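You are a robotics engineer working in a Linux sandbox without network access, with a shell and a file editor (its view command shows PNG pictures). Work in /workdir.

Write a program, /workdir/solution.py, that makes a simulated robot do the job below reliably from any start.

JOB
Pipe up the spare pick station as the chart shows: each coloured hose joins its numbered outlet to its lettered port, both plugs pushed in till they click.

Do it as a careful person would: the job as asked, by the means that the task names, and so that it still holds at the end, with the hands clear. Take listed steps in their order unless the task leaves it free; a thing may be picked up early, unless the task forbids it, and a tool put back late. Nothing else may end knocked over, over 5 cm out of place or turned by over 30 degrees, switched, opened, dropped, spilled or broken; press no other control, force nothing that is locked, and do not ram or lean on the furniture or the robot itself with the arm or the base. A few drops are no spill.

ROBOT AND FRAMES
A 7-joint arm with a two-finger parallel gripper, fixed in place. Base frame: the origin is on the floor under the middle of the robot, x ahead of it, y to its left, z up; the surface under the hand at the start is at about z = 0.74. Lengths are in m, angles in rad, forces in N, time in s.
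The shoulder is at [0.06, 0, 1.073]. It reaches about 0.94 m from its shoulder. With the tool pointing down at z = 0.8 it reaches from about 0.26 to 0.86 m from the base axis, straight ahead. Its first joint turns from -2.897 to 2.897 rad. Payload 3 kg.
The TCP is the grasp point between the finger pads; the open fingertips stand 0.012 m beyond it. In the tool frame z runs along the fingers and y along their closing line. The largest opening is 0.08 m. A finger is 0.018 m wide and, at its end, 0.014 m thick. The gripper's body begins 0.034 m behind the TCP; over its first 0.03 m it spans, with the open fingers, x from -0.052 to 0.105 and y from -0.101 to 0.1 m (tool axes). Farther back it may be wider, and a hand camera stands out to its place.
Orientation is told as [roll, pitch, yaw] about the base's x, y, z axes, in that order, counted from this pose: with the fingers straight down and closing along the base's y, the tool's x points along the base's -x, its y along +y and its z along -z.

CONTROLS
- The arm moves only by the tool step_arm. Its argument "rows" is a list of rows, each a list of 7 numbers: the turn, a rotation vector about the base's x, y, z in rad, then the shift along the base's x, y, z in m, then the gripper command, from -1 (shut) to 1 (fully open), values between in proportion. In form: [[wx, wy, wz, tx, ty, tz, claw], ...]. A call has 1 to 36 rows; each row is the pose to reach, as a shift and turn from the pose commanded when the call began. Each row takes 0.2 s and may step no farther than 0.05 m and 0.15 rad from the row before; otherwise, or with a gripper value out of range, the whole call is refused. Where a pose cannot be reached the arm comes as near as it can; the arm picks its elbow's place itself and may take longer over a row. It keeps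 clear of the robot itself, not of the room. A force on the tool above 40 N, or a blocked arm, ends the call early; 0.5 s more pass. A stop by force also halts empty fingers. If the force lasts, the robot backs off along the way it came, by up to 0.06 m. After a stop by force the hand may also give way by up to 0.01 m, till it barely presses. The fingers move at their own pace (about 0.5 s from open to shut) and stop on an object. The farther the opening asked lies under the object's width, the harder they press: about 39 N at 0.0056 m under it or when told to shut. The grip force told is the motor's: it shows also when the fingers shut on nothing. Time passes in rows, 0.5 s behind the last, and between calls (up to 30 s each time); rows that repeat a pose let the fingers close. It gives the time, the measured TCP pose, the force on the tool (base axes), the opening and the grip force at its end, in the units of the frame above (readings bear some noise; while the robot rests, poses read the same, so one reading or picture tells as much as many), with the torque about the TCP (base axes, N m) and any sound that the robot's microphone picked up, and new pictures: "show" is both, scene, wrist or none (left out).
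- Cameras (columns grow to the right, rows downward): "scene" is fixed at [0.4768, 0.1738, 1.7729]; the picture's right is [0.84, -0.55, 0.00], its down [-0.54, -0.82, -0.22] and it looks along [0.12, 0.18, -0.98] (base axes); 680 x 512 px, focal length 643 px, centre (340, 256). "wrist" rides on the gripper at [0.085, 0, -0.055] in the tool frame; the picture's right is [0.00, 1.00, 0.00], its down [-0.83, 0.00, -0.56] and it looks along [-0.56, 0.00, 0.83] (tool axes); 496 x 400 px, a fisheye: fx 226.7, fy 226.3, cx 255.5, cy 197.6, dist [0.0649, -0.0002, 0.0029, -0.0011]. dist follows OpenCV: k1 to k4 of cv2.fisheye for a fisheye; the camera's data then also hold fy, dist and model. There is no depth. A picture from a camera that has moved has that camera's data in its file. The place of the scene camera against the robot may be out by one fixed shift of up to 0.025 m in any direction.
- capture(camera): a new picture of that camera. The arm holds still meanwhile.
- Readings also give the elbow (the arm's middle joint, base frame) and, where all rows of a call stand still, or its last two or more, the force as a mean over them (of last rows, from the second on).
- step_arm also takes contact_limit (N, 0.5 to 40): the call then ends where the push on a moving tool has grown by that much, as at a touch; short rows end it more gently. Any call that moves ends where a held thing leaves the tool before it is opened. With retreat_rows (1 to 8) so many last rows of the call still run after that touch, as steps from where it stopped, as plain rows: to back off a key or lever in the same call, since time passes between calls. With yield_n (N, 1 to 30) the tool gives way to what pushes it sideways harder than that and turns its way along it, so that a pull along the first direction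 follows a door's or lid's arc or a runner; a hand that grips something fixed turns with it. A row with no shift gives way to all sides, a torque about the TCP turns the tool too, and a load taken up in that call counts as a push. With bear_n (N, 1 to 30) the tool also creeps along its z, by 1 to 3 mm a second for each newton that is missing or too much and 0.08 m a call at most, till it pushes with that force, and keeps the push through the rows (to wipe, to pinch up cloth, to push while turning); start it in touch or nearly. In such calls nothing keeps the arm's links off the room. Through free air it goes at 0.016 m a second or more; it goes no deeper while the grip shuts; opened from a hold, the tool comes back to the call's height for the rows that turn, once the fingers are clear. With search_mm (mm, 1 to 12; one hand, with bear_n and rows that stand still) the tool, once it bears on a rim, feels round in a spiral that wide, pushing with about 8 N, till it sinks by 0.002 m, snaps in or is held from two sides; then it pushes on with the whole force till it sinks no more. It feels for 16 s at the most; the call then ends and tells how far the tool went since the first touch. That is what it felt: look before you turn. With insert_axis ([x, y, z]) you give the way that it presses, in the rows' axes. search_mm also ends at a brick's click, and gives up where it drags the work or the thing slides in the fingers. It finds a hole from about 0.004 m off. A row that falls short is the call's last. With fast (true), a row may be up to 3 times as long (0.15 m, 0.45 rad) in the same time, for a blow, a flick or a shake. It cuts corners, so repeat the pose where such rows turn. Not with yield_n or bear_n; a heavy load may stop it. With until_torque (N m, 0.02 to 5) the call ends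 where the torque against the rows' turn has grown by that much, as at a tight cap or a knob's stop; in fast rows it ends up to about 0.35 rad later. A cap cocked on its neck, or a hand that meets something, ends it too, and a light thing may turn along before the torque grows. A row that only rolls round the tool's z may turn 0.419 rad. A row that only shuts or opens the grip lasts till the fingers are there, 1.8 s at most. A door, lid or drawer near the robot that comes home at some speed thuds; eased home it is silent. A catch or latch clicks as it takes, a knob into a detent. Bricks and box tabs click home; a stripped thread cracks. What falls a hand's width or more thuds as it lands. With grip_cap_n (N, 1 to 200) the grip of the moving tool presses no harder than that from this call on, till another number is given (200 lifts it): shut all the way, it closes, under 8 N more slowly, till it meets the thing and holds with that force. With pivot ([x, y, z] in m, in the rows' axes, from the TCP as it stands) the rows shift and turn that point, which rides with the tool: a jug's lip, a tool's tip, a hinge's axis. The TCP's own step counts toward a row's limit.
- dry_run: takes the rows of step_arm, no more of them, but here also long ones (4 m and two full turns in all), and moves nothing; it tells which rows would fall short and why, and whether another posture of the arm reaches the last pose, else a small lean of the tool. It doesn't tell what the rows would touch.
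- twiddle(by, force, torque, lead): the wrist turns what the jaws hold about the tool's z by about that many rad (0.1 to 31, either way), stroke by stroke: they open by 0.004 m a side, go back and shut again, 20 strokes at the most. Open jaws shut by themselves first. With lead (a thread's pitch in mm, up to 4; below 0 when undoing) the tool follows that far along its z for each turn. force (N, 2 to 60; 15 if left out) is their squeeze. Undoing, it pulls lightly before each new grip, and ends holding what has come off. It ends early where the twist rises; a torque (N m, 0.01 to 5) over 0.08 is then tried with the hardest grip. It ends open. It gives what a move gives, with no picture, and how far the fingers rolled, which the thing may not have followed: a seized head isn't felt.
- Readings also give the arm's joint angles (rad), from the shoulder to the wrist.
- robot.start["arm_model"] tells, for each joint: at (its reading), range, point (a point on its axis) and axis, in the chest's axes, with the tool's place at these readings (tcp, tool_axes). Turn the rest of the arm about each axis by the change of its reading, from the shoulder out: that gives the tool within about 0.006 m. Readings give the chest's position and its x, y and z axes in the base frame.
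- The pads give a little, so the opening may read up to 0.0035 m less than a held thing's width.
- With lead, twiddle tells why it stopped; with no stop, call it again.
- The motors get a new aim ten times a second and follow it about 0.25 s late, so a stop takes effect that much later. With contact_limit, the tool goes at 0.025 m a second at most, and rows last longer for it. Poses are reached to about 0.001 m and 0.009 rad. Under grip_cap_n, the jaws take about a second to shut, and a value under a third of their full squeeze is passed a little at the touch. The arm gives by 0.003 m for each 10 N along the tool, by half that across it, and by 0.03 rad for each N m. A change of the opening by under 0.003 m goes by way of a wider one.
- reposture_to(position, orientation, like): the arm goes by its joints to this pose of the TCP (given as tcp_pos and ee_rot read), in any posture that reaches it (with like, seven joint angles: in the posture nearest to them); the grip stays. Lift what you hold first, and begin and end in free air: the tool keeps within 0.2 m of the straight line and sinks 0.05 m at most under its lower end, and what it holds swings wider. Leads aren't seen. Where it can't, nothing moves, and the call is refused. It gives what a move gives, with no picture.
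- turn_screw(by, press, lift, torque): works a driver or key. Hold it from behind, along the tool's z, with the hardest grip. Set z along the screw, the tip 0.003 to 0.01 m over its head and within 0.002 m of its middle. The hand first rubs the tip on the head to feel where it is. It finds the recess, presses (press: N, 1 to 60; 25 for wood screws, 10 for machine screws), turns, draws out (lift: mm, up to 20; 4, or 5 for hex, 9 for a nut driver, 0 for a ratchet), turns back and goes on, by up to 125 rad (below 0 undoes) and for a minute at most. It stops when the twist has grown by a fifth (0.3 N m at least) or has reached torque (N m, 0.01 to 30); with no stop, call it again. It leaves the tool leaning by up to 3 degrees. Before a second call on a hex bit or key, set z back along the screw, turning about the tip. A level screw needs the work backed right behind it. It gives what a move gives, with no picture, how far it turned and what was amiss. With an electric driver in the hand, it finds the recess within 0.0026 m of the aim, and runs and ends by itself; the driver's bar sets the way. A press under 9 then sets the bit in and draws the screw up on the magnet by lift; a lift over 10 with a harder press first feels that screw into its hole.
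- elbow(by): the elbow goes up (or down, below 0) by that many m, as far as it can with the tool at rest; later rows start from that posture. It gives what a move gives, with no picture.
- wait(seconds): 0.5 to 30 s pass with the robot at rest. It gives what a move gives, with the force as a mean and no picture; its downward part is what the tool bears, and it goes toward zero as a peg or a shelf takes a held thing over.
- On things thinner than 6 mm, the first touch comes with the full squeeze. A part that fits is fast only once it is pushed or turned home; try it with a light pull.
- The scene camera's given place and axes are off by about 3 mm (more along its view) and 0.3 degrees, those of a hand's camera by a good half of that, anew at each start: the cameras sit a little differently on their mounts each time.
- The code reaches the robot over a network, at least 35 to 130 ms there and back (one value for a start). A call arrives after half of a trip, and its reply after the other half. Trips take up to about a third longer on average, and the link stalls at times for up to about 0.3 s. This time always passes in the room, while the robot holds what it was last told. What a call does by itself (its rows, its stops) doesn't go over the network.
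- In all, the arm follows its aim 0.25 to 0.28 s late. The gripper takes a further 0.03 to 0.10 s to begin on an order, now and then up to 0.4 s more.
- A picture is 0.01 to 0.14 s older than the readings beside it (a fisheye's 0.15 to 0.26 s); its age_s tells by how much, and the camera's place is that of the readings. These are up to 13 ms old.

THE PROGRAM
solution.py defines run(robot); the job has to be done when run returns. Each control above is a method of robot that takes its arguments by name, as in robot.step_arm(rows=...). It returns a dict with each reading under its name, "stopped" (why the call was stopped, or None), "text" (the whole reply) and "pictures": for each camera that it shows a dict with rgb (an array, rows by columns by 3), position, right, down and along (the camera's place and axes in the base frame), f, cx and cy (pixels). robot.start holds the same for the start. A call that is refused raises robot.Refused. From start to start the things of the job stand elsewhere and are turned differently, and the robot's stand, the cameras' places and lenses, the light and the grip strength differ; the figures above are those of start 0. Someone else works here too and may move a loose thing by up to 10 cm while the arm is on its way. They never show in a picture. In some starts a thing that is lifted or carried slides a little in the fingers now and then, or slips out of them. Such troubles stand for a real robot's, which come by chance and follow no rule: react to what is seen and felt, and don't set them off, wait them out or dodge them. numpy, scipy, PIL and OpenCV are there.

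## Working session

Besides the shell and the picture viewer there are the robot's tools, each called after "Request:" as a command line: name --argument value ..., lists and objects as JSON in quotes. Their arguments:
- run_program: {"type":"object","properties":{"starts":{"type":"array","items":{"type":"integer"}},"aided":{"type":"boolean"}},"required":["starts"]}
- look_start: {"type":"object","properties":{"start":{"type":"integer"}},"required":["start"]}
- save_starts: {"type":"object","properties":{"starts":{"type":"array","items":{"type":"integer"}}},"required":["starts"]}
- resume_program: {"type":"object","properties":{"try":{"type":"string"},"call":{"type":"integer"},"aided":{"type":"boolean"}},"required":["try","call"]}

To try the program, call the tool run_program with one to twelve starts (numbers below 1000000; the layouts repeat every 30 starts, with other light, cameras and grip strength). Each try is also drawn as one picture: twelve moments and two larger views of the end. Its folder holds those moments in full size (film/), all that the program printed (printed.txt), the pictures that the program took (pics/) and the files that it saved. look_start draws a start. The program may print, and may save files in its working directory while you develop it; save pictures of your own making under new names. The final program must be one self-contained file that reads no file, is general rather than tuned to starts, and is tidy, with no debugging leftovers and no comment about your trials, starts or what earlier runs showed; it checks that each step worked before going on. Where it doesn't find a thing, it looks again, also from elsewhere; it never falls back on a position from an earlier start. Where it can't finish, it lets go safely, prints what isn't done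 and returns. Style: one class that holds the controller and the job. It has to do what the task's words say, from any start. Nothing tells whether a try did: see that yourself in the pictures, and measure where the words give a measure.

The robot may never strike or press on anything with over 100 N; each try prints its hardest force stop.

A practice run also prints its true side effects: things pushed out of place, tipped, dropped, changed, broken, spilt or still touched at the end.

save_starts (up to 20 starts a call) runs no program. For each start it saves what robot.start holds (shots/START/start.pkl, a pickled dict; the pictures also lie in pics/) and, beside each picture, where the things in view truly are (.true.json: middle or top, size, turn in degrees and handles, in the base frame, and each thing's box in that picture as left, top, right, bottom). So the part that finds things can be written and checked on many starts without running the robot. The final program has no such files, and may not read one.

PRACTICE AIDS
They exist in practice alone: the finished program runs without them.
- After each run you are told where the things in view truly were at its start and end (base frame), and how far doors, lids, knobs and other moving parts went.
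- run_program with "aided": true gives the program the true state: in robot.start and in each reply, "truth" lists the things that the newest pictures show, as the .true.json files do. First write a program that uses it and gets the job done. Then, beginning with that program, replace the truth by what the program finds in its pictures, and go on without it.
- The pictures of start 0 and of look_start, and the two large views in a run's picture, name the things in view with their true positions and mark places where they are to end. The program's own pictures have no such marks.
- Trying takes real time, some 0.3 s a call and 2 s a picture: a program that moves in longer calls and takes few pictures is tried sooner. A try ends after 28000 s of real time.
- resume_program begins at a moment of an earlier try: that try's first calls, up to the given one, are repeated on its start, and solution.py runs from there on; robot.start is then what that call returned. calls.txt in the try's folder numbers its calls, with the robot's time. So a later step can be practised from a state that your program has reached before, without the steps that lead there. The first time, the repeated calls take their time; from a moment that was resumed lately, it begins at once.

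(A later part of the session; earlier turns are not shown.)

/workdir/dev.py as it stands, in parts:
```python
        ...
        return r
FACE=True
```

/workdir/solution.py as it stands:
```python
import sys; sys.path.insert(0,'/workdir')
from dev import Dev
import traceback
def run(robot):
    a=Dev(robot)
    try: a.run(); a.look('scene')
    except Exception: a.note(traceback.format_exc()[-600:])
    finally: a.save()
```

```bash
cd /workdir && sed -i 's/^FACE=True/FACE=False/' dev.py && cp core.py core_v15.py && python3 build.py && cp final.py solution.py; cat build.py; python3 -m pyflakes solution.py 2>&1 | head; python3 - <<'EOF'
import ast,re,collections
src=open('/workdir/solution.py').read(); t=ast.parse(src)
words=collections.Counter(re.findall(r'[A-Za-z_][A-Za-z_0-9]*',src))
names=[n.name for n in ast.walk(t) if isinstance(n,ast.FunctionDef)]+[x.id for n in t.body if isinstance(n,ast.Assign) for g in n.targets for x in ast.walk(g) if isinstance(x,ast.Name)]
print('unused',[n for n in names if words[n]<2])
for f in ast.walk(t):
    if isinstance(f,ast.FunctionDef):
        st={x.id for x in ast.walk(f) if isinstance(x,ast.Name) and isinstance(x.ctx,ast.Store)}|{a.arg for a in f.args.args}
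        ld={x.id for x in ast.walk(f) if isinstance(x,ast.Name) and isinstance(x.ctx,ast.Load)}
        u=st-ld-{'_','self'}
        if u: print(f.name,u)
print([l for l in src.splitlines() if re.search(r'debug|open\(|truth|trial|earlier|\brun \d|start \d',l)])
EOF
sed -n 1,100p solution.py
```

```text
1289 lines; 0 long
s=open('core.py').read()
s=s.replace("""
    def debug(self, *values):
        pass
""","")
s=''.join(l for l in s.splitlines(True) if not l.strip().startswith('self.debug('))
assert 'debug' not in s
compile(s,'s','exec'); open('final.py','w').write(s)
print(len(s.splitlines()),'lines;',sum(len(l)>120 for l in s.splitlines()),'long')
python3.13: No module named pyflakes
unused ['__init__']
[]
"""Pipes up the pick station: five hoses, each from its numbered outlet to its lettered port.

The hand camera measures the station and reads the chart. Each hose is taken by one plug, lifted clear and plugged in
so that its other end comes to lie beside the station; then that end is fetched. A plug is held at a slant, which lets
the hand stand it upright, and is pushed home by feel until it clicks.
"""
import contextlib
import itertools

import cv2
import numpy as np
from scipy.optimize import least_squares
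from scipy.spatial.transform import Rotation

UP = np.array([0.0, 0.0, 1.0])

# The hoses' colours, as the logarithms of red, green and blue less their mean.
TINTS = {"blue": (-0.63, -0.01, 0.64), "red": (0.75, -0.35, -0.40),
         "green": (-0.40, 0.52, -0.12), "yellow": (0.52, 0.31, -0.83)}
COLOURS = [*TINTS, "black"]

# The station's frame: u to the right, v toward the chart, z above the floor. Directions are in degrees from u.
TABLE_Z, LABEL_Z = 0.740, 0.7502
SOCKETS = {
    "1": (-0.080, 0.05, 0.7993), "2": (-0.040, 0.05, 0.7993), "3": (0.0, 0.05, 0.7993),
    "4": (0.040, 0.05, 0.7993), "5": (0.080, 0.05, 0.7993),
    "A": (-0.130, -0.05, 0.7972), "B": (-0.075, -0.05, 0.7972), "C": (0.0, -0.05, 0.7911),
    "D": (0.070, -0.05, 0.7932), "E": (0.110, -0.05, 0.7932),
}
HOLES = np.array(list(SOCKETS.values()))
LABELS = np.array([(u, v - 0.033, LABEL_Z) for u, v, _ in HOLES])
# What the hand keeps clear of, as boxes: (u from, u to, v from, v to, top).
FIXTURES = [
    (-0.370, 0.900, -0.165, 0.600, TABLE_Z), (-0.165, 0.165, -0.103, 0.106, 0.750),  # table and plate
    (-0.105, 0.105, 0.033, 0.095, 0.786), (-0.122, 0.122, 0.042, 0.058, 0.776),  # valve block
    (-0.146, -0.035, -0.066, -0.034, 0.785), (-0.015, 0.035, -0.066, -0.034, 0.777),  # cylinder and vacuum
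    (0.055, 0.148, -0.066, -0.034, 0.779),  # gripper
    (-0.900, -0.395, -0.300, 0.600, 0.778), (-0.900, -0.470, -0.200, 0.600, 0.850),  # the bench on the left
    (0.440, 0.900, -0.165, 0.000, 0.792), (0.460, 0.900, 0.000, 0.600, 0.850),  # things on the right
]
CHART_WIDTH, CHART_SLOPE, CHART_TOP = 0.42, 0.5, 1.01
# The circles that stand for the sockets in the chart's diagram, across and up from the middle of the chart's foot.
CIRCLES = {name: (0.8 * u - 0.062, 0.190 if name.isdigit() else 0.084) for name, (u, _, _) in SOCKETS.items()}
# How the hand camera measures the station: (u aimed at, distance, yaw from the arm's bearing, tilt).
STATION_VIEWS = [(0.05, 0.21, -1.2, -0.2), (0.0, 0.18, 0.0, 0.1), (0.0, 0.18, 0.8, -0.3), (0.0, 0.21, 2.0, 0.0)]
# The map of the table on which plugs are looked for, and the places from which it is seen.
MAP_CELL = 0.001
MAP_US, MAP_VS = np.arange(-0.46, 0.52, MAP_CELL), np.arange(-0.22, 0.40, MAP_CELL)
ON_TABLE = ((MAP_US > -0.365) & (MAP_US < 0.43) & (MAP_VS > -0.163)[:, None]
            & ((abs(MAP_US) > 0.17) | (abs(MAP_VS) > 0.11)[:, None]))
SURVEYS = [(0.24, 0.03), (-0.24, 0.03), (0.10, 0.13), (0.20, -0.08), (0.06, -0.10),
           (-0.20, -0.08), (-0.10, 0.13), (-0.06, -0.10)]

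# The sockets in an order that leaves the hand room, each with the direction in which the hand leans there.
LEANS = {"1": 45, "2": 45, "A": 320, "B": 315, "D": 285, "E": 300, "3": 45, "4": 45, "5": 45, "C": 285}
# The direction in which a hose's free end is laid out from the socket that takes its first plug.
TRAILS = {"1": 200, "2": 162, "3": 5, "4": 34, "5": -38, "A": 162, "B": 200, "C": -38, "D": 34, "E": 5}
TRAIL = 0.21  # from the socket to the free plug once it lies
TOUCHDOWN = 0.28  # from the socket to where that plug first meets the table
HANG = 0.065  # how far aside of the hand it hangs
SPREAD = 100  # the least angle between the hand's lean and the hanging hose at which they keep clear of each other
ATTEMPTS, ROUNDS = 7, 3

# A plug along its axis, measured from the middle of its coloured body: (from, to, radius).
NOSE, BODY, COLLAR = (0.010, 0.022, 0.003), (-0.010, 0.010, 0.0062), (-0.017, -0.010, 0.0045)
STUB = (-0.024, -0.017, 0.002)
LYING_Z = TABLE_Z + 0.006
SEATED_DEPTH = 0.0117
PLUG_WIDTHS = (0.008, 0.0135)  # the openings that a held plug gives
SLANTS = np.radians([44, 51, 40])  # between the fingers and the plug; the last is for sockets at the end of the reach
STEEP = np.radians(64)  # between the fingers and the table where a plug is put down
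GRIP = 0.0075  # from the TCP to the body's middle, along the plug
GRIP_ERRORS = [(-0.003, 0.0035), (-0.0035, 0.0045), (-0.0045, 0.0055)]  # allowed at the first, second and third grip
# Where to feel for a socket's hole, along the hand's lean and across it, the likeliest first.
PROBES = sorted(((0.0018 * (i + j % 2 / 2), 0.0016 * j) for i in range(-4, 4) for j in (-1, 0, 1)),
                key=lambda probe: np.hypot(probe[0] - 0.0001, 2.5 * probe[1]))[:13]

# The robot.
SHOULDER = np.array([0.06, 0.0, 1.073])
ARM_LENGTH = 0.7194  # from the shoulder to the wrist, stretched
LEAST_SPARE = 0.008  # of that length, which no move uses up
TOOL_DOWN = np.diag([-1.0, 1.0, -1.0])
YAW_MIDDLE = np.radians(20)  # of the wrist's range, counted from the arm's bearing
CRUISE_Z = 1.0
AJAR = 0.019
TOUCH = 12  # the push in N at which the hand stops when it comes down on something
CAMERA_AT = np.array([0.085, 0.0, -0.055])
CAMERA_ALONG = np.array([-0.56, 0.0, 0.828])
# The hand in the tool frame: (half width, outline in x and z).
HAND_PARTS = [
    (0.101, [(-0.021, -0.034), (0.021, -0.034), (0.030, -0.107), (-0.030, -0.107)]),
    (0.012, [(-0.030, -0.046), (-0.052, -0.046), (-0.052, -0.086), (-0.030, -0.086)]),
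    (0.014, [(0.073, -0.063), (0.097, -0.047), (0.112, -0.070), (0.088, -0.087)]),
    (0.045, [(-0.045, -0.107), (0.045, -0.107), (0.060, -0.300), (-0.060, -0.300)]),
]
FINGER_CORNER = np.array([0.009, 0.0, 0.012])
FINGER_OUTLINE = [(-0.009, 0.012), (0.009, 0.012), (0.009, -0.034), (-0.009, -0.034)]
# The wrist's housing is a cylinder that stands behind the hand and to one side of it.
WRIST_BEHIND, WRIST_ASIDE, WRIST_ENDS, WRIST_RADIUS = 0.207, 0.088, (-0.04, 0.10), 0.05
```

Request:
run_program --starts '[210,211,212,213,214,215,216,217,218,219,220,221]' --aided false

```text
start 210: the program ran to its end; ended at 843 s after 537 calls; force stops 0; side effects: none; picture: runs/045_start210/film.png
truly, at the start (base frame, m): blue air hose middle [0.406, 0.483, 0.745]; blue hose plug middle [0.499, 0.589, 0.746], turned -42.0 degrees; blue hose plug middle [0.332, 0.363, 0.746], turned -29.0 degrees; red air hose middle [0.821, 0.116, 0.743]; red hose plug middle [0.902, 0.232, 0.746], turned -37.0 degrees; red hose plug middle [0.733, 0.005, 0.746], turned -37.0 degrees; green air hose middle [0.384, 0.62, 0.743]; green hose plug middle [0.488, 0.716, 0.746], turned -45.0 degrees; green hose plug middle [0.287, 0.517, 0.746], turned -45.0 degrees; yellow air hose middle [0.749, 0.232, 0.743]; yellow hose plug middle [0.816, 0.357, 0.746], turned -30.0 degrees; yellow hose plug middle [0.673, 0.112, 0.746], turned -30.0 degrees; black air hose middle [0.459, 0.516, 0.743]; black hose plug middle [0.593, 0.562, 0.746], turned -67.0 degrees; black hose plug middle [0.326, 0.466, 0.746], turned -71.0 degrees
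truly, at the end (base frame, m): blue air hose middle [0.503, 0.402, 0.864]; blue hose plug middle [0.493, 0.345, 0.806], turned -117.0 degrees; blue hose plug middle [0.561, 0.419, 0.808], turned 102.0 degrees; red air hose middle [0.519, 0.41, 0.871]; red hose plug middle [0.455, 0.384, 0.806], turned -130.0 degrees; red hose plug middle [0.589, 0.391, 0.809], turned 108.0 degrees; green air hose middle [0.593, 0.293, 0.853]; green hose plug middle [0.617, 0.363, 0.808], turned -12.0 degrees; green hose plug middle [0.624, 0.215, 0.802], turned 7.0 degrees; yellow air hose middle [0.618, 0.313, 0.868]; yellow hose plug middle [0.645, 0.335, 0.808], turned -101.0 degrees; yellow hose plug middle [0.596, 0.243, 0.802], turned -7.0 degrees; black air hose middle [0.603, 0.297, 0.874]; black hose plug middle [0.547, 0.293, 0.8], turned 129.0 degrees; black hose plug middle [0.674, 0.306, 0.808], turned 78.0 degrees
All five hoses are plugged in as charted.

start 211: the program ran to its end; ended at 834 s after 566 calls; force stops 0; side effects: none; picture: runs/045_start211/film.png
truly, at the start (base frame, m): blue air hose middle [0.407, 0.547, 0.743]; blue hose plug middle [0.504, 0.65, 0.746], turned -42.0 degrees; blue hose plug middle [0.316, 0.438, 0.746], turned -42.0 degrees; red air hose middle [0.774, 0.149, 0.743]; red hose plug middle [0.89, 0.23, 0.746], turned -57.0 degrees; red hose plug middle [0.653, 0.077, 0.746], turned -57.0 degrees; green air hose middle [0.38, 0.666, 0.743]; green hose plug middle [0.482, 0.764, 0.746], turned -45.0 degrees; green hose plug middle [0.284, 0.562, 0.746], turned -45.0 degrees; yellow air hose middle [0.698, 0.224, 0.743]; yellow hose plug middle [0.796, 0.326, 0.746], turned -46.0 degrees; yellow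 hose plug middle [0.594, 0.128, 0.746], turned -46.0 degrees; black air hose middle [0.435, 0.617, 0.743]; black hose plug middle [0.535, 0.718, 0.746], turned -43.0 degrees; black hose plug middle [0.343, 0.51, 0.746], turned -43.0 degrees; control box middle [0.824, -0.046, 0.765], turned -48.0 degrees
truly, at the end (base frame, m): blue air hose middle [0.462, 0.435, 0.858]; blue hose plug middle [0.458, 0.38, 0.806], turned -111.0 degrees; blue hose plug middle [0.525, 0.455, 0.808], turned 112.0 degrees; red air hose middle [0.484, 0.439, 0.874]; red hose plug middle [0.419, 0.419, 0.806], turned -152.0 degrees; red hose plug middle [0.553, 0.426, 0.809], turned 107.0 degrees; green air hose middle [0.56, 0.33, 0.849]; green hose plug middle [0.589, 0.25, 0.802], turned 8.0 degrees; yellow air hose middle [0.582, 0.348, 0.869]; yellow hose plug middle [0.61, 0.37, 0.809], turned -83.0 degrees; yellow hose plug middle [0.561, 0.278, 0.802], turned -6.0 degrees; black air hose middle [0.569, 0.334, 0.875]; black hose plug middle [0.512, 0.328, 0.8], turned 143.0 degrees; black hose plug middle [0.638, 0.342, 0.808], turned 88.0 degrees
All five hoses are plugged in as charted.

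start 212: the program ran to its end; ended at 954 s after 644 calls; force stops 0; side effects: none; picture: runs/045_start212/film.png
truly, at the start (base frame, m): blue air hose middle [0.305, 0.445, 0.743]; blue hose plug middle [0.412, 0.538, 0.746], turned -47.0 degrees; blue hose plug middle [0.205, 0.345, 0.746], turned -47.0 degrees; red air hose middle [0.746, 0.161, 0.743]; red hose plug middle [0.811, 0.287, 0.746], turned -29.0 degrees; red hose plug middle [0.672, 0.04, 0.746], turned -29.0 degrees; green air hose middle [0.233, 0.512, 0.743]; green hose plug middle [0.343, 0.602, 0.746], turned -49.0 degrees; green hose plug middle [0.129, 0.416, 0.746], turned -49.0 degrees; yellow air hose middle [0.605, 0.145, 0.743]; yellow hose plug middle [0.698, 0.252, 0.746], turned -43.0 degrees; yellow hose plug middle [0.506, 0.044, 0.746], turned -43.0 degrees; black air hose middle [0.283, 0.489, 0.743]; black hose plug middle [0.38, 0.592, 0.746], turned -41.0 degrees; black hose plug middle [0.193, 0.38, 0.746], turned -41.0 degrees; piping chart middle [0.678, 0.516, 0.873], turned -52.0 degrees
truly, at the end (base frame, m): blue air hose middle [0.359, 0.332, 0.859]; blue hose plug middle [0.352, 0.274, 0.805], turned -124.0 degrees; blue hose plug middle [0.419, 0.349, 0.808], turned 112.0 degrees; red air hose middle [0.38, 0.332, 0.875]; red hose plug middle [0.313, 0.313, 0.806], turned -153.0 degrees; red hose plug middle [0.447, 0.32, 0.808], turned 113.0 degrees; green air hose middle [0.456, 0.221, 0.862]; green hose plug middle [0.475, 0.292, 0.809], turned 22.0 degrees; green hose plug middle [0.483, 0.144, 0.802], turned 8.0 degrees; yellow air hose middle [0.482, 0.238, 0.868]; yellow hose plug middle [0.504, 0.264, 0.808], turned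 -39.0 degrees; yellow hose plug middle [0.454, 0.171, 0.802], turned -5.0 degrees; black air hose middle [0.466, 0.22, 0.873]; black hose plug middle [0.405, 0.222, 0.8], turned 128.0 degrees; black hose plug middle [0.532, 0.236, 0.808], turned 112.0 degrees
All five hoses are plugged in as charted.

start 213: the program ran to its end; ended at 742 s after 464 calls; force stops 0; side effects: none; picture: runs/045_start213/film.png
truly, at the start (base frame, m): blue air hose middle [0.372, 0.508, 0.743]; blue hose plug middle [0.479, 0.601, 0.746], turned -47.0 degrees; blue hose plug middle [0.271, 0.409, 0.746], turned -47.0 degrees; red air hose middle [0.744, 0.153, 0.743]; red hose plug middle [0.829, 0.267, 0.746], turned -39.0 degrees; red hose plug middle [0.651, 0.046, 0.746], turned -39.0 degrees; green air hose middle [0.428, 0.66, 0.743]; green hose plug middle [0.543, 0.742, 0.746], turned -53.0 degrees; green hose plug middle [0.319, 0.57, 0.746], turned -53.0 degrees; yellow air hose middle [0.702, 0.197, 0.743]; yellow hose plug middle [0.789, 0.309, 0.746], turned -40.0 degrees; yellow hose plug middle [0.608, 0.092, 0.746], turned -40.0 degrees; black air hose middle [0.421, 0.581, 0.743]; black hose plug middle [0.54, 0.658, 0.746], turned -55.0 degrees; black hose plug middle [0.307, 0.497, 0.746], turned -55.0 degrees
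truly, at the end (base frame, m): blue air hose middle [0.432, 0.408, 0.846]; blue hose plug middle [0.423, 0.345, 0.806], turned -116.0 degrees; blue hose plug middle [0.49, 0.419, 0.808], turned 113.0 degrees; red air hose middle [0.443, 0.418, 0.849]; red hose plug middle [0.384, 0.384, 0.806], turned -131.0 degrees; red hose plug middle [0.518, 0.391, 0.808], turned 112.0 degrees; green air hose middle [0.523, 0.294, 0.842]; green hose plug middle [0.546, 0.363, 0.809], turned 18.0 degrees; green hose plug middle [0.554, 0.214, 0.803], turned 8.0 degrees; yellow air hose middle [0.531, 0.315, 0.846]; yellow hose plug middle [0.575, 0.334, 0.809], turned -66.0 degrees; yellow hose plug middle [0.526, 0.243, 0.803], turned -8.0 degrees; black air hose middle [0.535, 0.322, 0.833]; black hose plug middle [0.476, 0.292, 0.8], turned 173.0 degrees; black hose plug middle [0.603, 0.306, 0.808], turned 111.0 degrees
All five hoses are plugged in as charted.

start 214: the program ran to its end; ended at 762 s after 502 calls; force stops 0; side effects: none; picture: runs/045_start214/film.png
truly, at the start (base frame, m): blue air hose middle [0.343, 0.573, 0.743]; blue hose plug middle [0.454, 0.661, 0.746], turned -50.0 degrees; blue hose plug middle [0.239, 0.477, 0.746], turned -49.0 degrees; red air hose middle [0.716, 0.142, 0.743]; red hose plug middle [0.825, 0.232, 0.746], turned -53.0 degrees; red hose plug middle [0.6, 0.06, 0.746], turned -53.0 degrees; green air hose middle [0.228, 0.602, 0.743]; green hose plug middle [0.333, 0.698, 0.746], turned -46.0 degrees; green hose plug middle [0.13, 0.5, 0.746], turned -46.0 degrees; yellow air hose middle [0.635, 0.19, 0.743]; yellow hose plug middle [0.738, 0.287, 0.746], turned -49.0 degrees; yellow hose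 plug middle [0.526, 0.1, 0.746], turned -49.0 degrees; black air hose middle [0.291, 0.492, 0.743]; black hose plug middle [0.401, 0.58, 0.746], turned -53.0 degrees; black hose plug middle [0.198, 0.387, 0.746], turned -40.0 degrees; piping chart middle [0.748, 0.529, 0.873], turned -55.0 degrees
truly, at the end (base frame, m): blue air hose middle [0.358, 0.404, 0.855]; blue hose plug middle [0.352, 0.345, 0.806], turned -138.0 degrees; blue hose plug middle [0.419, 0.419, 0.808], turned 112.0 degrees; red air hose middle [0.377, 0.418, 0.863]; red hose plug middle [0.313, 0.384, 0.806], turned -148.0 degrees; red hose plug middle [0.447, 0.391, 0.808], turned 112.0 degrees; green air hose middle [0.457, 0.294, 0.863]; green hose plug middle [0.475, 0.363, 0.809], turned 23.0 degrees; green hose plug middle [0.483, 0.215, 0.802], turned 8.0 degrees; yellow air hose middle [0.482, 0.303, 0.877]; yellow hose plug middle [0.504, 0.335, 0.808], turned -67.0 degrees; yellow hose plug middle [0.455, 0.243, 0.803], turned -8.0 degrees; black air hose middle [0.473, 0.273, 0.85]; black hose plug middle [0.405, 0.292, 0.8], turned 125.0 degrees; black hose plug middle [0.532, 0.306, 0.809], turned 113.0 degrees
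All five hoses are plugged in as charted.

start 215: the program ran to its end; ended at 1238 s after 656 calls; force stops 0; side effects: none; picture: runs/045_start215/film.png
truly, at the start (base frame, m): blue air hose middle [0.345, 0.383, 0.743]; blue hose plug middle [0.463, 0.462, 0.746], turned -54.0 degrees; blue hose plug middle [0.233, 0.297, 0.746], turned -54.0 degrees; red air hose middle [0.648, 0.07, 0.743]; red hose plug middle [0.691, 0.204, 0.746], turned -23.0 degrees; red hose plug middle [0.597, -0.062, 0.746], turned -21.0 degrees; green air hose middle [0.263, 0.497, 0.743]; green hose plug middle [0.364, 0.597, 0.746], turned -43.0 degrees; green hose plug middle [0.169, 0.391, 0.746], turned -43.0 degrees; yellow air hose middle [0.676, 0.046, 0.744]; yellow hose plug middle [0.783, 0.132, 0.746], turned -41.0 degrees; yellow hose plug middle [0.544, 0.008, 0.746], turned -81.0 degrees; black air hose middle [0.254, 0.413, 0.743]; black hose plug middle [0.374, 0.488, 0.746], turned -56.0 degrees; black hose plug middle [0.14, 0.33, 0.746], turned -56.0 degrees; piping chart middle [0.676, 0.468, 0.873], turned -39.0 degrees
truly, at the end (base frame, m): blue air hose middle [0.355, 0.258, 0.856]; blue hose plug middle [0.352, 0.203, 0.806], turned -116.0 degrees; blue hose plug middle [0.419, 0.278, 0.808], turned 114.0 degrees; red air hose middle [0.377, 0.262, 0.874]; red hose plug middle [0.313, 0.243, 0.806], turned -124.0 degrees; red hose plug middle [0.447, 0.25, 0.808], turned 112.0 degrees; green air hose middle [0.457, 0.154, 0.861]; green hose plug middle [0.476, 0.221, 0.808], turned -18.0 degrees; green hose plug middle [0.483, 0.073, 0.802], turned 8.0 degrees; yellow air hose middle [0.979, 0.22, 0.743]; yellow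 hose plug middle [1.108, 0.28, 0.747], turned 125.0 degrees; yellow hose plug middle [0.849, 0.162, 0.746], turned -56.0 degrees; black air hose middle [0.463, 0.163, 0.874]; black hose plug middle [0.405, 0.151, 0.8], turned 129.0 degrees; black hose plug middle [0.532, 0.165, 0.808], turned 113.0 degrees
Not done: no plug is seated in 4, D.

start 216: the program ran to its end; ended at 742 s after 507 calls; force stops 0; side effects: none; picture: runs/045_start216/film.png
truly, at the start (base frame, m): blue air hose middle [0.39, 0.462, 0.743]; blue hose plug middle [0.492, 0.561, 0.746], turned -44.0 degrees; blue hose plug middle [0.296, 0.357, 0.746], turned -44.0 degrees; red air hose middle [0.762, 0.033, 0.743]; red hose plug middle [0.862, 0.133, 0.746], turned -47.0 degrees; red hose plug middle [0.655, -0.06, 0.746], turned -47.0 degrees; green air hose middle [0.335, 0.564, 0.743]; green hose plug middle [0.439, 0.661, 0.746], turned -45.0 degrees; green hose plug middle [0.239, 0.461, 0.746], turned -45.0 degrees; yellow air hose middle [0.725, 0.162, 0.743]; yellow hose plug middle [0.803, 0.28, 0.746], turned -36.0 degrees; yellow hose plug middle [0.638, 0.05, 0.746], turned -36.0 degrees; black air hose middle [0.335, 0.488, 0.743]; black hose plug middle [0.446, 0.576, 0.746], turned -50.0 degrees; black hose plug middle [0.23, 0.394, 0.746], turned -50.0 degrees; folded teal t-shirt middle [0.115, 0.748, 0.788], turned -45.0 degrees
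truly, at the end (base frame, m): blue air hose middle [0.431, 0.333, 0.858]; blue hose plug middle [0.423, 0.274, 0.806], turned -133.0 degrees; blue hose plug middle [0.49, 0.349, 0.808], turned 112.0 degrees; red air hose middle [0.449, 0.335, 0.872]; red hose plug middle [0.384, 0.313, 0.806], turned -147.0 degrees; red hose plug middle [0.518, 0.32, 0.808], turned 112.0 degrees; green air hose middle [0.521, 0.219, 0.847]; green hose plug middle [0.546, 0.292, 0.808], turned 26.0 degrees; green hose plug middle [0.554, 0.144, 0.802], turned 8.0 degrees; yellow air hose middle [0.556, 0.228, 0.878]; yellow hose plug middle [0.575, 0.264, 0.808], turned -34.0 degrees; yellow hose plug middle [0.526, 0.172, 0.802], turned -8.0 degrees; black air hose middle [0.542, 0.203, 0.845]; black hose plug middle [0.476, 0.222, 0.8], turned 129.0 degrees; black hose plug middle [0.603, 0.236, 0.808], turned 113.0 degrees
All five hoses are plugged in as charted.

start 217: the program ran to its end; ended at 811 s after 505 calls; force stops 0; side effects: none; picture: runs/045_start217/film.png
truly, at the start (base frame, m): blue air hose middle [0.386, 0.371, 0.743]; blue hose plug middle [0.479, 0.477, 0.746], turned -39.0 degrees; blue hose plug middle [0.3, 0.259, 0.746], turned -39.0 degrees; red air hose middle [0.764, -0.021, 0.743]; red hose plug middle [0.834, 0.102, 0.746], turned -32.0 degrees; red hose plug middle [0.685, -0.138, 0.746], turned -32.0 degrees; green air hose middle [0.382, 0.493, 0.743]; green hose plug middle [0.504, 0.564, 0.746], turned -58.0 degrees; green hose plug middle [0.264, 0.415, 0.746], turned -58.0 degrees; yellow air hose middle [0.679, 0.089, 0.743]; yellow hose plug middle [0.76, 0.205, 0.746], turned -37.0 degrees; yellow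 hose plug middle [0.589, -0.021, 0.746], turned -37.0 degrees; black air hose middle [0.322, 0.438, 0.743]; black hose plug middle [0.445, 0.509, 0.746], turned -58.0 degrees; black hose plug middle [0.205, 0.359, 0.746], turned -58.0 degrees; control box middle [0.788, -0.223, 0.765], turned -48.0 degrees
truly, at the end (base frame, m): blue air hose middle [0.43, 0.261, 0.858]; blue hose plug middle [0.423, 0.203, 0.806], turned -144.0 degrees; blue hose plug middle [0.49, 0.278, 0.808], turned 112.0 degrees; red air hose middle [0.444, 0.273, 0.864]; red hose plug middle [0.518, 0.25, 0.808], turned -68.0 degrees; red hose plug middle [0.384, 0.243, 0.806], turned 41.0 degrees; green air hose middle [0.521, 0.148, 0.85]; green hose plug middle [0.547, 0.221, 0.808], turned 24.0 degrees; green hose plug middle [0.554, 0.073, 0.802], turned 8.0 degrees; yellow air hose middle [0.555, 0.155, 0.878]; yellow hose plug middle [0.574, 0.193, 0.808], turned -38.0 degrees; yellow hose plug middle [0.525, 0.101, 0.802], turned -8.0 degrees; black air hose middle [0.533, 0.142, 0.871]; black hose plug middle [0.476, 0.151, 0.8], turned 130.0 degrees; black hose plug middle [0.603, 0.165, 0.809], turned 112.0 degrees
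All five hoses are plugged in as charted.

start 218: the program ran to its end; ended at 798 s after 485 calls; force stops 0; side effects: none; picture: runs/045_start218/film.png
truly, at the start (base frame, m): blue air hose middle [0.334, 0.316, 0.743]; blue hose plug middle [0.436, 0.415, 0.746], turned -44.0 degrees; blue hose plug middle [0.24, 0.211, 0.746], turned -44.0 degrees; red air hose middle [0.716, -0.065, 0.743]; red hose plug middle [0.796, 0.051, 0.746], turned -37.0 degrees; red hose plug middle [0.627, -0.176, 0.746], turned -37.0 degrees; green air hose middle [0.284, 0.419, 0.743]; green hose plug middle [0.397, 0.504, 0.746], turned -51.0 degrees; green hose plug middle [0.177, 0.326, 0.746], turned -51.0 degrees; yellow air hose middle [0.63, 0.035, 0.743]; yellow hose plug middle [0.721, 0.144, 0.746], turned -41.0 degrees; yellow hose plug middle [0.533, -0.068, 0.746], turned -41.0 degrees; black air hose middle [0.295, 0.366, 0.743]; black hose plug middle [0.403, 0.458, 0.746], turned -47.0 degrees; black hose plug middle [0.194, 0.267, 0.746], turned -48.0 degrees
truly, at the end (base frame, m): blue air hose middle [0.393, 0.224, 0.862]; blue hose plug middle [0.387, 0.168, 0.807], turned -118.0 degrees; blue hose plug middle [0.454, 0.243, 0.808], turned 113.0 degrees; red air hose middle [0.41, 0.221, 0.875]; red hose plug middle [0.483, 0.214, 0.808], turned -68.0 degrees; red hose plug middle [0.349, 0.207, 0.806], turned 42.0 degrees; green air hose middle [0.484, 0.113, 0.846]; green hose plug middle [0.511, 0.186, 0.808], turned 22.0 degrees; green hose plug middle [0.518, 0.038, 0.802], turned 7.0 degrees; yellow air hose middle [0.526, 0.12, 0.877]; yellow hose plug middle [0.539, 0.158, 0.809], turned -23.0 degrees; yellow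 hose plug middle [0.49, 0.066, 0.802], turned -8.0 degrees; black air hose middle [0.507, 0.095, 0.844]; black hose plug middle [0.44, 0.115, 0.801], turned 129.0 degrees; black hose plug middle [0.567, 0.13, 0.809], turned 112.0 degrees
All five hoses are plugged in as charted.

start 219: the program ran to its end; ended at 702 s after 458 calls; force stops 0; side effects: none; picture: runs/045_start219/film.png
truly, at the start (base frame, m): blue air hose middle [0.298, 0.363, 0.743]; blue hose plug middle [0.405, 0.456, 0.746], turned -47.0 degrees; blue hose plug middle [0.197, 0.264, 0.746], turned -47.0 degrees; red air hose middle [0.703, 0.017, 0.743]; red hose plug middle [0.77, 0.142, 0.746], turned -30.0 degrees; red hose plug middle [0.628, -0.103, 0.746], turned -30.0 degrees; green air hose middle [0.233, 0.441, 0.743]; green hose plug middle [0.329, 0.545, 0.746], turned -41.0 degrees; green hose plug middle [0.144, 0.331, 0.746], turned -41.0 degrees; yellow air hose middle [0.651, 0.102, 0.743]; yellow hose plug middle [0.755, 0.198, 0.746], turned -49.0 degrees; yellow hose plug middle [0.54, 0.013, 0.746], turned -49.0 degrees; black air hose middle [0.309, 0.475, 0.743]; black hose plug middle [0.415, 0.569, 0.746], turned -46.0 degrees; black hose plug middle [0.209, 0.374, 0.746], turned -47.0 degrees; control box middle [0.718, -0.223, 0.765], turned -48.0 degrees
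truly, at the end (base frame, m): blue air hose middle [0.364, 0.254, 0.868]; blue hose plug middle [0.352, 0.204, 0.806], turned -137.0 degrees; blue hose plug middle [0.419, 0.278, 0.808], turned 112.0 degrees; red air hose middle [0.38, 0.255, 0.877]; red hose plug middle [0.313, 0.243, 0.806], turned -148.0 degrees; red hose plug middle [0.447, 0.25, 0.808], turned 113.0 degrees; green air hose middle [0.45, 0.148, 0.848]; green hose plug middle [0.476, 0.222, 0.808], turned 21.0 degrees; green hose plug middle [0.483, 0.073, 0.802], turned 7.0 degrees; yellow air hose middle [0.486, 0.159, 0.877]; yellow hose plug middle [0.505, 0.193, 0.808], turned -65.0 degrees; yellow hose plug middle [0.455, 0.101, 0.802], turned -4.0 degrees; black air hose middle [0.462, 0.141, 0.871]; black hose plug middle [0.405, 0.15, 0.8], turned 139.0 degrees; black hose plug middle [0.532, 0.165, 0.809], turned 112.0 degrees
All five hoses are plugged in as charted.

start 220: the program ran to its end; ended at 1068 s after 723 calls; force stops 0; side effects: none; picture: runs/045_start220/film.png
truly, at the start (base frame, m): blue air hose middle [0.279, 0.476, 0.743]; blue hose plug middle [0.391, 0.563, 0.746], turned -50.0 degrees; blue hose plug middle [0.174, 0.381, 0.746], turned -50.0 degrees; red air hose middle [0.655, 0.12, 0.743]; red hose plug middle [0.773, 0.198, 0.746], turned -58.0 degrees; red hose plug middle [0.531, 0.05, 0.746], turned -58.0 degrees; green air hose middle [0.221, 0.566, 0.743]; green hose plug middle [0.314, 0.673, 0.746], turned -39.0 degrees; green hose plug middle [0.136, 0.453, 0.746], turned -39.0 degrees; yellow air hose middle [0.672, 0.232, 0.743]; yellow hose plug middle [0.769, 0.335, 0.746], turned -45.0 degrees; yellow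 hose plug middle [0.568, 0.136, 0.746], turned -45.0 degrees; black air hose middle [0.236, 0.514, 0.743]; black hose plug middle [0.336, 0.615, 0.746], turned -43.0 degrees; black hose plug middle [0.143, 0.408, 0.746], turned -43.0 degrees; control box middle [0.682, -0.117, 0.765], turned -48.0 degrees
truly, at the end (base frame, m): blue air hose middle [0.329, 0.369, 0.837]; blue hose plug middle [0.317, 0.31, 0.807], turned -113.0 degrees; blue hose plug middle [0.384, 0.384, 0.809], turned 114.0 degrees; red air hose middle [0.348, 0.33, 0.856]; red hose plug middle [0.278, 0.349, 0.806], turned -154.0 degrees; red hose plug middle [0.412, 0.356, 0.808], turned 114.0 degrees; green air hose middle [0.414, 0.254, 0.845]; green hose plug middle [0.44, 0.327, 0.808], turned 22.0 degrees; green hose plug middle [0.448, 0.179, 0.802], turned 6.0 degrees; yellow air hose middle [0.451, 0.265, 0.877]; yellow hose plug middle [0.468, 0.299, 0.808], turned -27.0 degrees; yellow hose plug middle [0.42, 0.208, 0.803], turned -8.0 degrees; black air hose middle [0.438, 0.237, 0.844]; black hose plug middle [0.37, 0.257, 0.8], turned 126.0 degrees; black hose plug middle [0.497, 0.271, 0.808], turned 113.0 degrees
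All five hoses are plugged in as charted.

start 221: the program ran to its end; ended at 779 s after 488 calls; force stops 1, the hardest at 40 N; side effects: none; picture: runs/045_start221/film.png
truly, at the start (base frame, m): blue air hose middle [0.384, 0.383, 0.743]; blue hose plug middle [0.506, 0.455, 0.746], turned -60.0 degrees; blue hose plug middle [0.269, 0.301, 0.746], turned -57.0 degrees; red air hose middle [0.762, 0.052, 0.743]; red hose plug middle [0.844, 0.168, 0.746], turned -37.0 degrees; red hose plug middle [0.673, -0.058, 0.746], turned -37.0 degrees; green air hose middle [0.307, 0.512, 0.743]; green hose plug middle [0.407, 0.611, 0.746], turned -43.0 degrees; green hose plug middle [0.213, 0.406, 0.746], turned -44.0 degrees; yellow air hose middle [0.641, 0.079, 0.743]; yellow hose plug middle [0.701, 0.207, 0.746], turned -27.0 degrees; yellow hose plug middle [0.573, -0.045, 0.746], turned -27.0 degrees; black air hose middle [0.348, 0.502, 0.743]; black hose plug middle [0.449, 0.602, 0.746], turned -43.0 degrees; black hose plug middle [0.255, 0.396, 0.746], turned -43.0 degrees
truly, at the end (base frame, m): blue air hose middle [0.396, 0.293, 0.864]; blue hose plug middle [0.388, 0.239, 0.806], turned -157.0 degrees; blue hose plug middle [0.454, 0.313, 0.808], turned 112.0 degrees; red air hose middle [0.413, 0.29, 0.876]; red hose plug middle [0.483, 0.285, 0.808], turned -68.0 degrees; red hose plug middle [0.349, 0.278, 0.806], turned 50.0 degrees; green air hose middle [0.49, 0.187, 0.859]; green hose plug middle [0.511, 0.257, 0.808], turned 23.0 degrees; green hose plug middle [0.518, 0.109, 0.802], turned 7.0 degrees; yellow air hose middle [0.523, 0.192, 0.876]; yellow hose plug middle [0.539, 0.228, 0.808], turned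 -24.0 degrees; yellow hose plug middle [0.49, 0.137, 0.802], turned -7.0 degrees; black air hose middle [0.498, 0.177, 0.87]; black hose plug middle [0.441, 0.186, 0.8], turned 129.0 degrees; black hose plug middle [0.568, 0.2, 0.808], turned 113.0 degrees
All five hoses are plugged in as charted.
```

View /workdir/runs/045_start215/film.png

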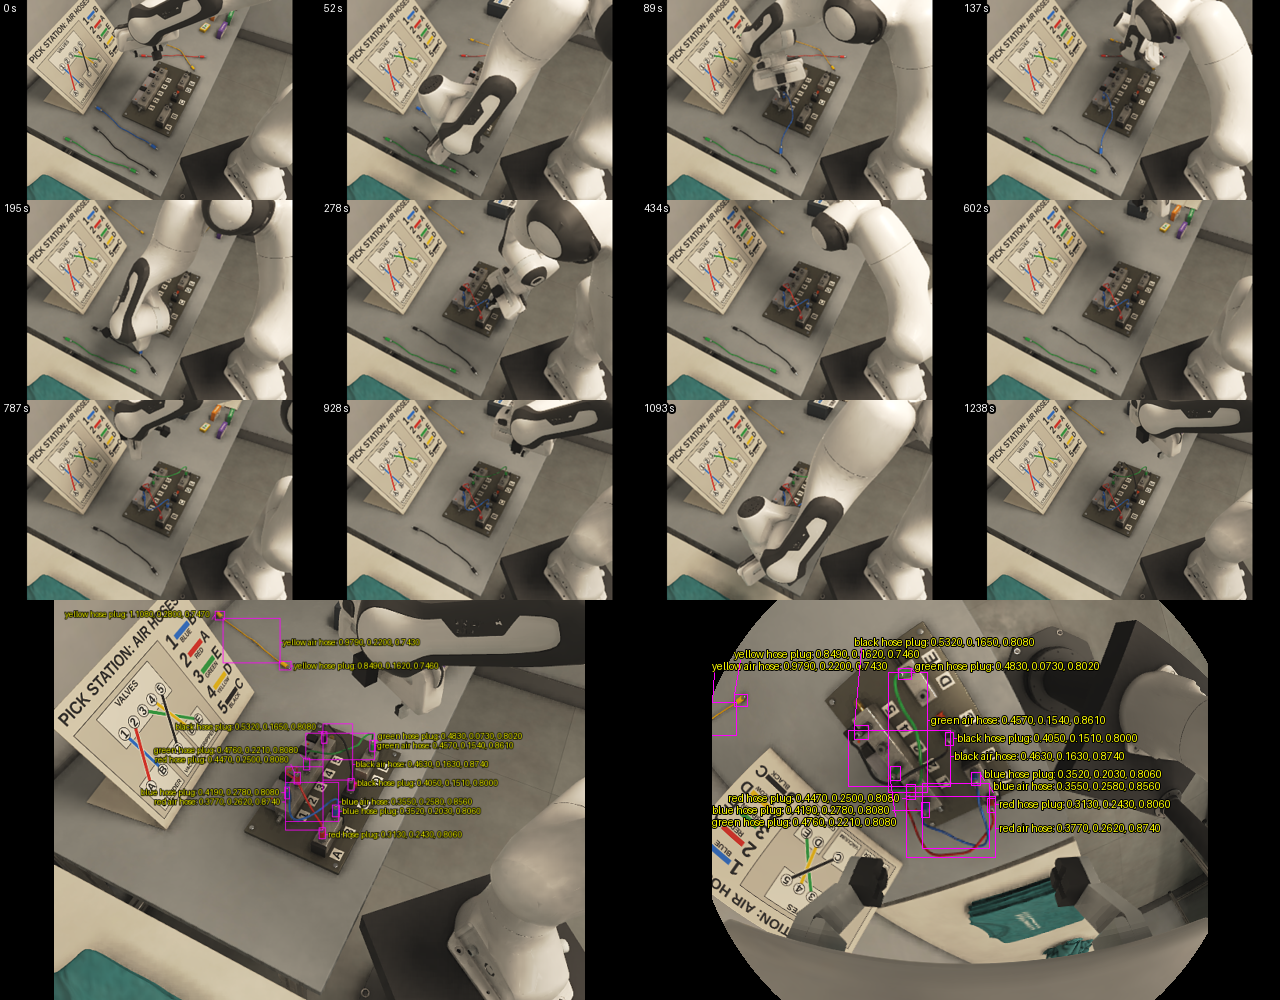

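```bash
cd /workdir; grep -n capture runs/045_start215/calls.txt | awk '{printf "%s:%s ", $1,$2}' | cut -c1-1800; echo; ls runs/045_start215/pics | head -100 | tr '\n' ' '; ls runs/045_start215/film
```

```text
2:2:3.1 4:4:6.9 6:6:10.4 8:8:13.3 10:10:16.7 13:13:26.5 16:16:35.8 19:19:45.8 22:22:53.0 24:24:54.7 34:34:63.3 40:40:77.3 64:64:112.9 67:67:123.0 69:69:129.4 71:71:131.0 81:81:139.3 87:87:155.4 105:105:184.8 107:107:187.7 109:109:189.3 118:118:196.2 124:124:211.4 140:140:239.6 142:142:242.2 144:144:243.8 153:153:250.6 161:161:266.3 179:179:293.0 182:182:301.3 185:185:303.8 189:189:312.9 192:192:322.9 196:196:331.9 198:198:333.5 201:201:340.9 204:204:349.2 206:206:350.8 209:209:358.4 212:212:366.4 214:214:368.1 217:217:375.3 219:219:380.3 221:221:385.3 226:226:397.2 230:230:406.2 232:232:407.9 236:236:417.2 239:239:427.2 242:242:435.5 244:244:437.2 247:247:444.6 250:250:452.7 252:252:454.4 255:255:461.8 259:259:470.7 261:261:472.4 264:264:479.6 266:266:484.6 268:268:489.7 271:271:499.9 275:275:508.6 277:277:510.3 281:281:520.0 284:284:530.0 287:287:538.4 289:289:540.1 292:292:547.5 295:295:555.8 297:297:557.4 300:300:564.8 304:304:573.6 306:306:575.3 309:309:582.4 311:311:587.5 313:313:592.7 318:318:604.4 323:323:617.1 326:326:624.7 328:328:626.3 343:343:648.6 348:348:661.6 351:351:669.7 353:353:671.3 363:363:679.6 371:371:697.5 387:387:720.2 389:389:722.7 391:391:724.4 401:401:733.2 406:406:742.0 421:421:763.1 424:424:771.5 426:426:773.2 429:429:780.4 432:432:790.5 435:435:798.8 437:437:800.5 442:442:810.4 445:445:818.7 447:447:820.4 450:450:827.9 453:453:836.1 455:455:837.8 458:458:845.0 460:460:850.1 462:462:855.2 465:465:865.3 468:468:873.6 470:470:875.3 474:474:884.3 477:477:894.4 481:481:903.5 483:483:905.1 486:486:912.6 489:489:920.9 491:491:922.5 494:494:929.9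 497:497:938.3 499:499:940.1 502:502:947.3 504:504:952.5 506:506:957.5 511:511:969.5 515:515:978.4 517:517:980.1 522:522:990.2 525:525:1000.3 528:528:1008.5 530:530:1010.1 533:533:1017.5 536:536:1025.8 538:5

000_scene.json 000_scene.png 000_wrist.json 000_wrist.png 002_wrist.json 002_wrist.png 005_wrist.json 005_wrist.png 007_wrist.json 007_wrist.png 010_wrist.json 010_wrist.png 012_wrist.json 012_wrist.png 016_wrist.json 016_wrist.png 020_wrist.json 020_wrist.png 024_wrist.json 024_wrist.png 028_wrist.json 028_wrist.png 030_wrist.json 030_wrist.png 041_wrist.json 041_wrist.png 050_wrist.json 050_wrist.png 079_wrist.json 079_wrist.png 083_wrist.json 083_wrist.png 086_wrist.json 086_wrist.png 088_wrist.json 088_wrist.png 099_wrist.json 099_wrist.png 106_wrist.json 106_wrist.png 128_wrist.json 128_wrist.png 130_wrist.json 130_wrist.png 132_wrist.json 132_wrist.png 142_wrist.json 142_wrist.png 149_wrist.json 149_wrist.png 167_wrist.json 167_wrist.png 169_wrist.json 169_wrist.png 171_wrist.json 171_wrist.png 181_wrist.json 181_wrist.png 190_wrist.json 190_wrist.png 210_wrist.json 210_wrist.png 213_wrist.json 213_wrist.png 216_wrist.json 216_wrist.png 221_wrist.json 221_wrist.png 224_wrist.json 224_wrist.png 229_wrist.json 229_wrist.png 231_wrist.json 231_wrist.png 234_wrist.json 234_wrist.png 238_wrist.json 238_wrist.png 240_wrist.json 240_wrist.png 243_wrist.json 243_wrist.png 246_wrist.json 246_wrist.png 249_wrist.json 249_wrist.png 252_wrist.json 252_wrist.png 254_wrist.json 254_wrist.png 256_wrist.json 256_wrist.png 262_wrist.json 262_wrist.png 266_wrist.json 266_wrist.png 268_wrist.json 268_wrist.png 273_wrist.json 273_wrist.png 00_0s.png
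01_52s.png
02_89s.png
03_137s.png
04_195s.png
05_278s.png
06_434s.png
07_602s.png
08_787s.png
09_928s.png
10_1093s.png
11_1238s.png
```

```bash
cd /workdir && python3 - <<'EOF'
import cv2,numpy as np
d='runs/045_start215/'
ims=[cv2.imread(d+'pics/%03d_wrist.png'%k) for k in (83,86,88,99,106,210)]
top=np.vstack([np.hstack(ims[:3]),np.hstack(ims[3:])])
f=[cv2.resize(cv2.imread(d+'film/'+n),(744,560)) for n in ('03_137s.png','04_195s.png')]
cv2.imwrite('v/b.png',np.vstack([top,np.hstack(f)]))
EOF
sed -n 67,106p runs/045_start215/calls.txt | tr '\n' ';'; for r in runs/0*_start{5,35,65,95,125,155}; do [ -f $r/dev.txt ] && echo $r $(grep -m2 "plugs yellow" $r/dev.txt | cut -c1-170); done
```

```text
67 123.0 s capture;68 129.3 s step_arm;69 129.4 s capture;70 131.0 s step_arm;71 131.0 s capture;72 131.3 s dry_run;73 131.4 s dry_run;74 131.5 s dry_run;75 131.6 s dry_run;76 133.2 s step_arm;77 135.9 s step_arm;78 137.3 s step_arm;79 138.5 s step_arm;80 139.3 s step_arm;81 139.3 s capture;82 142.0 s step_arm;83 142.1 s dry_run;84 147.5 s step_arm;85 151.9 s step_arm;86 155.3 s step_arm;87 155.4 s capture;88 157.8 s step_arm;89 159.0 s step_arm;90 160.2 s step_arm;91 161.4 s step_arm;92 162.6 s step_arm;93 163.8 s step_arm;94 164.9 s step_arm;95 166.1 s step_arm;96 167.3 s step_arm;97 168.5 s step_arm;98 169.7 s step_arm;99 170.8 s step_arm;100 171.8 s step_arm;101 174.1 s step_arm;102 174.9 s step_arm;103 180.3 s step_arm;104 184.7 s step_arm;105 184.8 s capture;106 187.6 s step_arm;runs/031_start35 276.2 plugs yellow 0.2400 0.0300 (([0.272 0.198] [0.059 0.998]) ([ 0.189 -0.063] [-0.534 -0.846])) 499.7 plugs yellow 0.2400 0.0300 (([0.214 0.04 ] [ 0.987 -0.164]))
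runs/032_start35 267.3 plugs yellow 0.2400 0.0300 (([0.269 0.2 ] [0.064 0.998]) ([ 0.189 -0.064] [-0.499 -0.867])) 474.1 plugs yellow 0.2400 0.0300 (([0.219 0.029] [ 0.967 -0.253]) ([0.163 0.041] [-0.989 0.148]))
runs/038_start65 357.7 plugs yellow 0.2400 0.0300 (([0.272 0.205] [0.114 0.994]) ([ 0.189 -0.06 ] [-0.46 -0.888])) 584.0 plugs yellow 0.2400 0.0300 (([0.186 0.099] [0.994 0.113]))
runs/040_start125 411.0 plugs yellow 0.2400 0.0300 (([0.27 0.202] [0.241 0.971]) ([ 0.188 -0.066] [-0.332 -0.943])) 448.1 plugs yellow 0.2400 0.0300 (([0.275 0.237] [0.059 0.998]) ([ 0.232 -0.039] [-0.215 -0.977]))
runs/044_start155 347.2 plugs yellow 0.2400 0.0300 (([0.27 0.204] [0.145 0.989]) ([ 0.188 -0.061] [-0.422 -0.907])) 380.1 plugs yellow 0.2400 0.0300 (([0.27 0.224] [-0.238 0.971]) ([ 0.229 -0.039] [-0.49 -0.872]))
```

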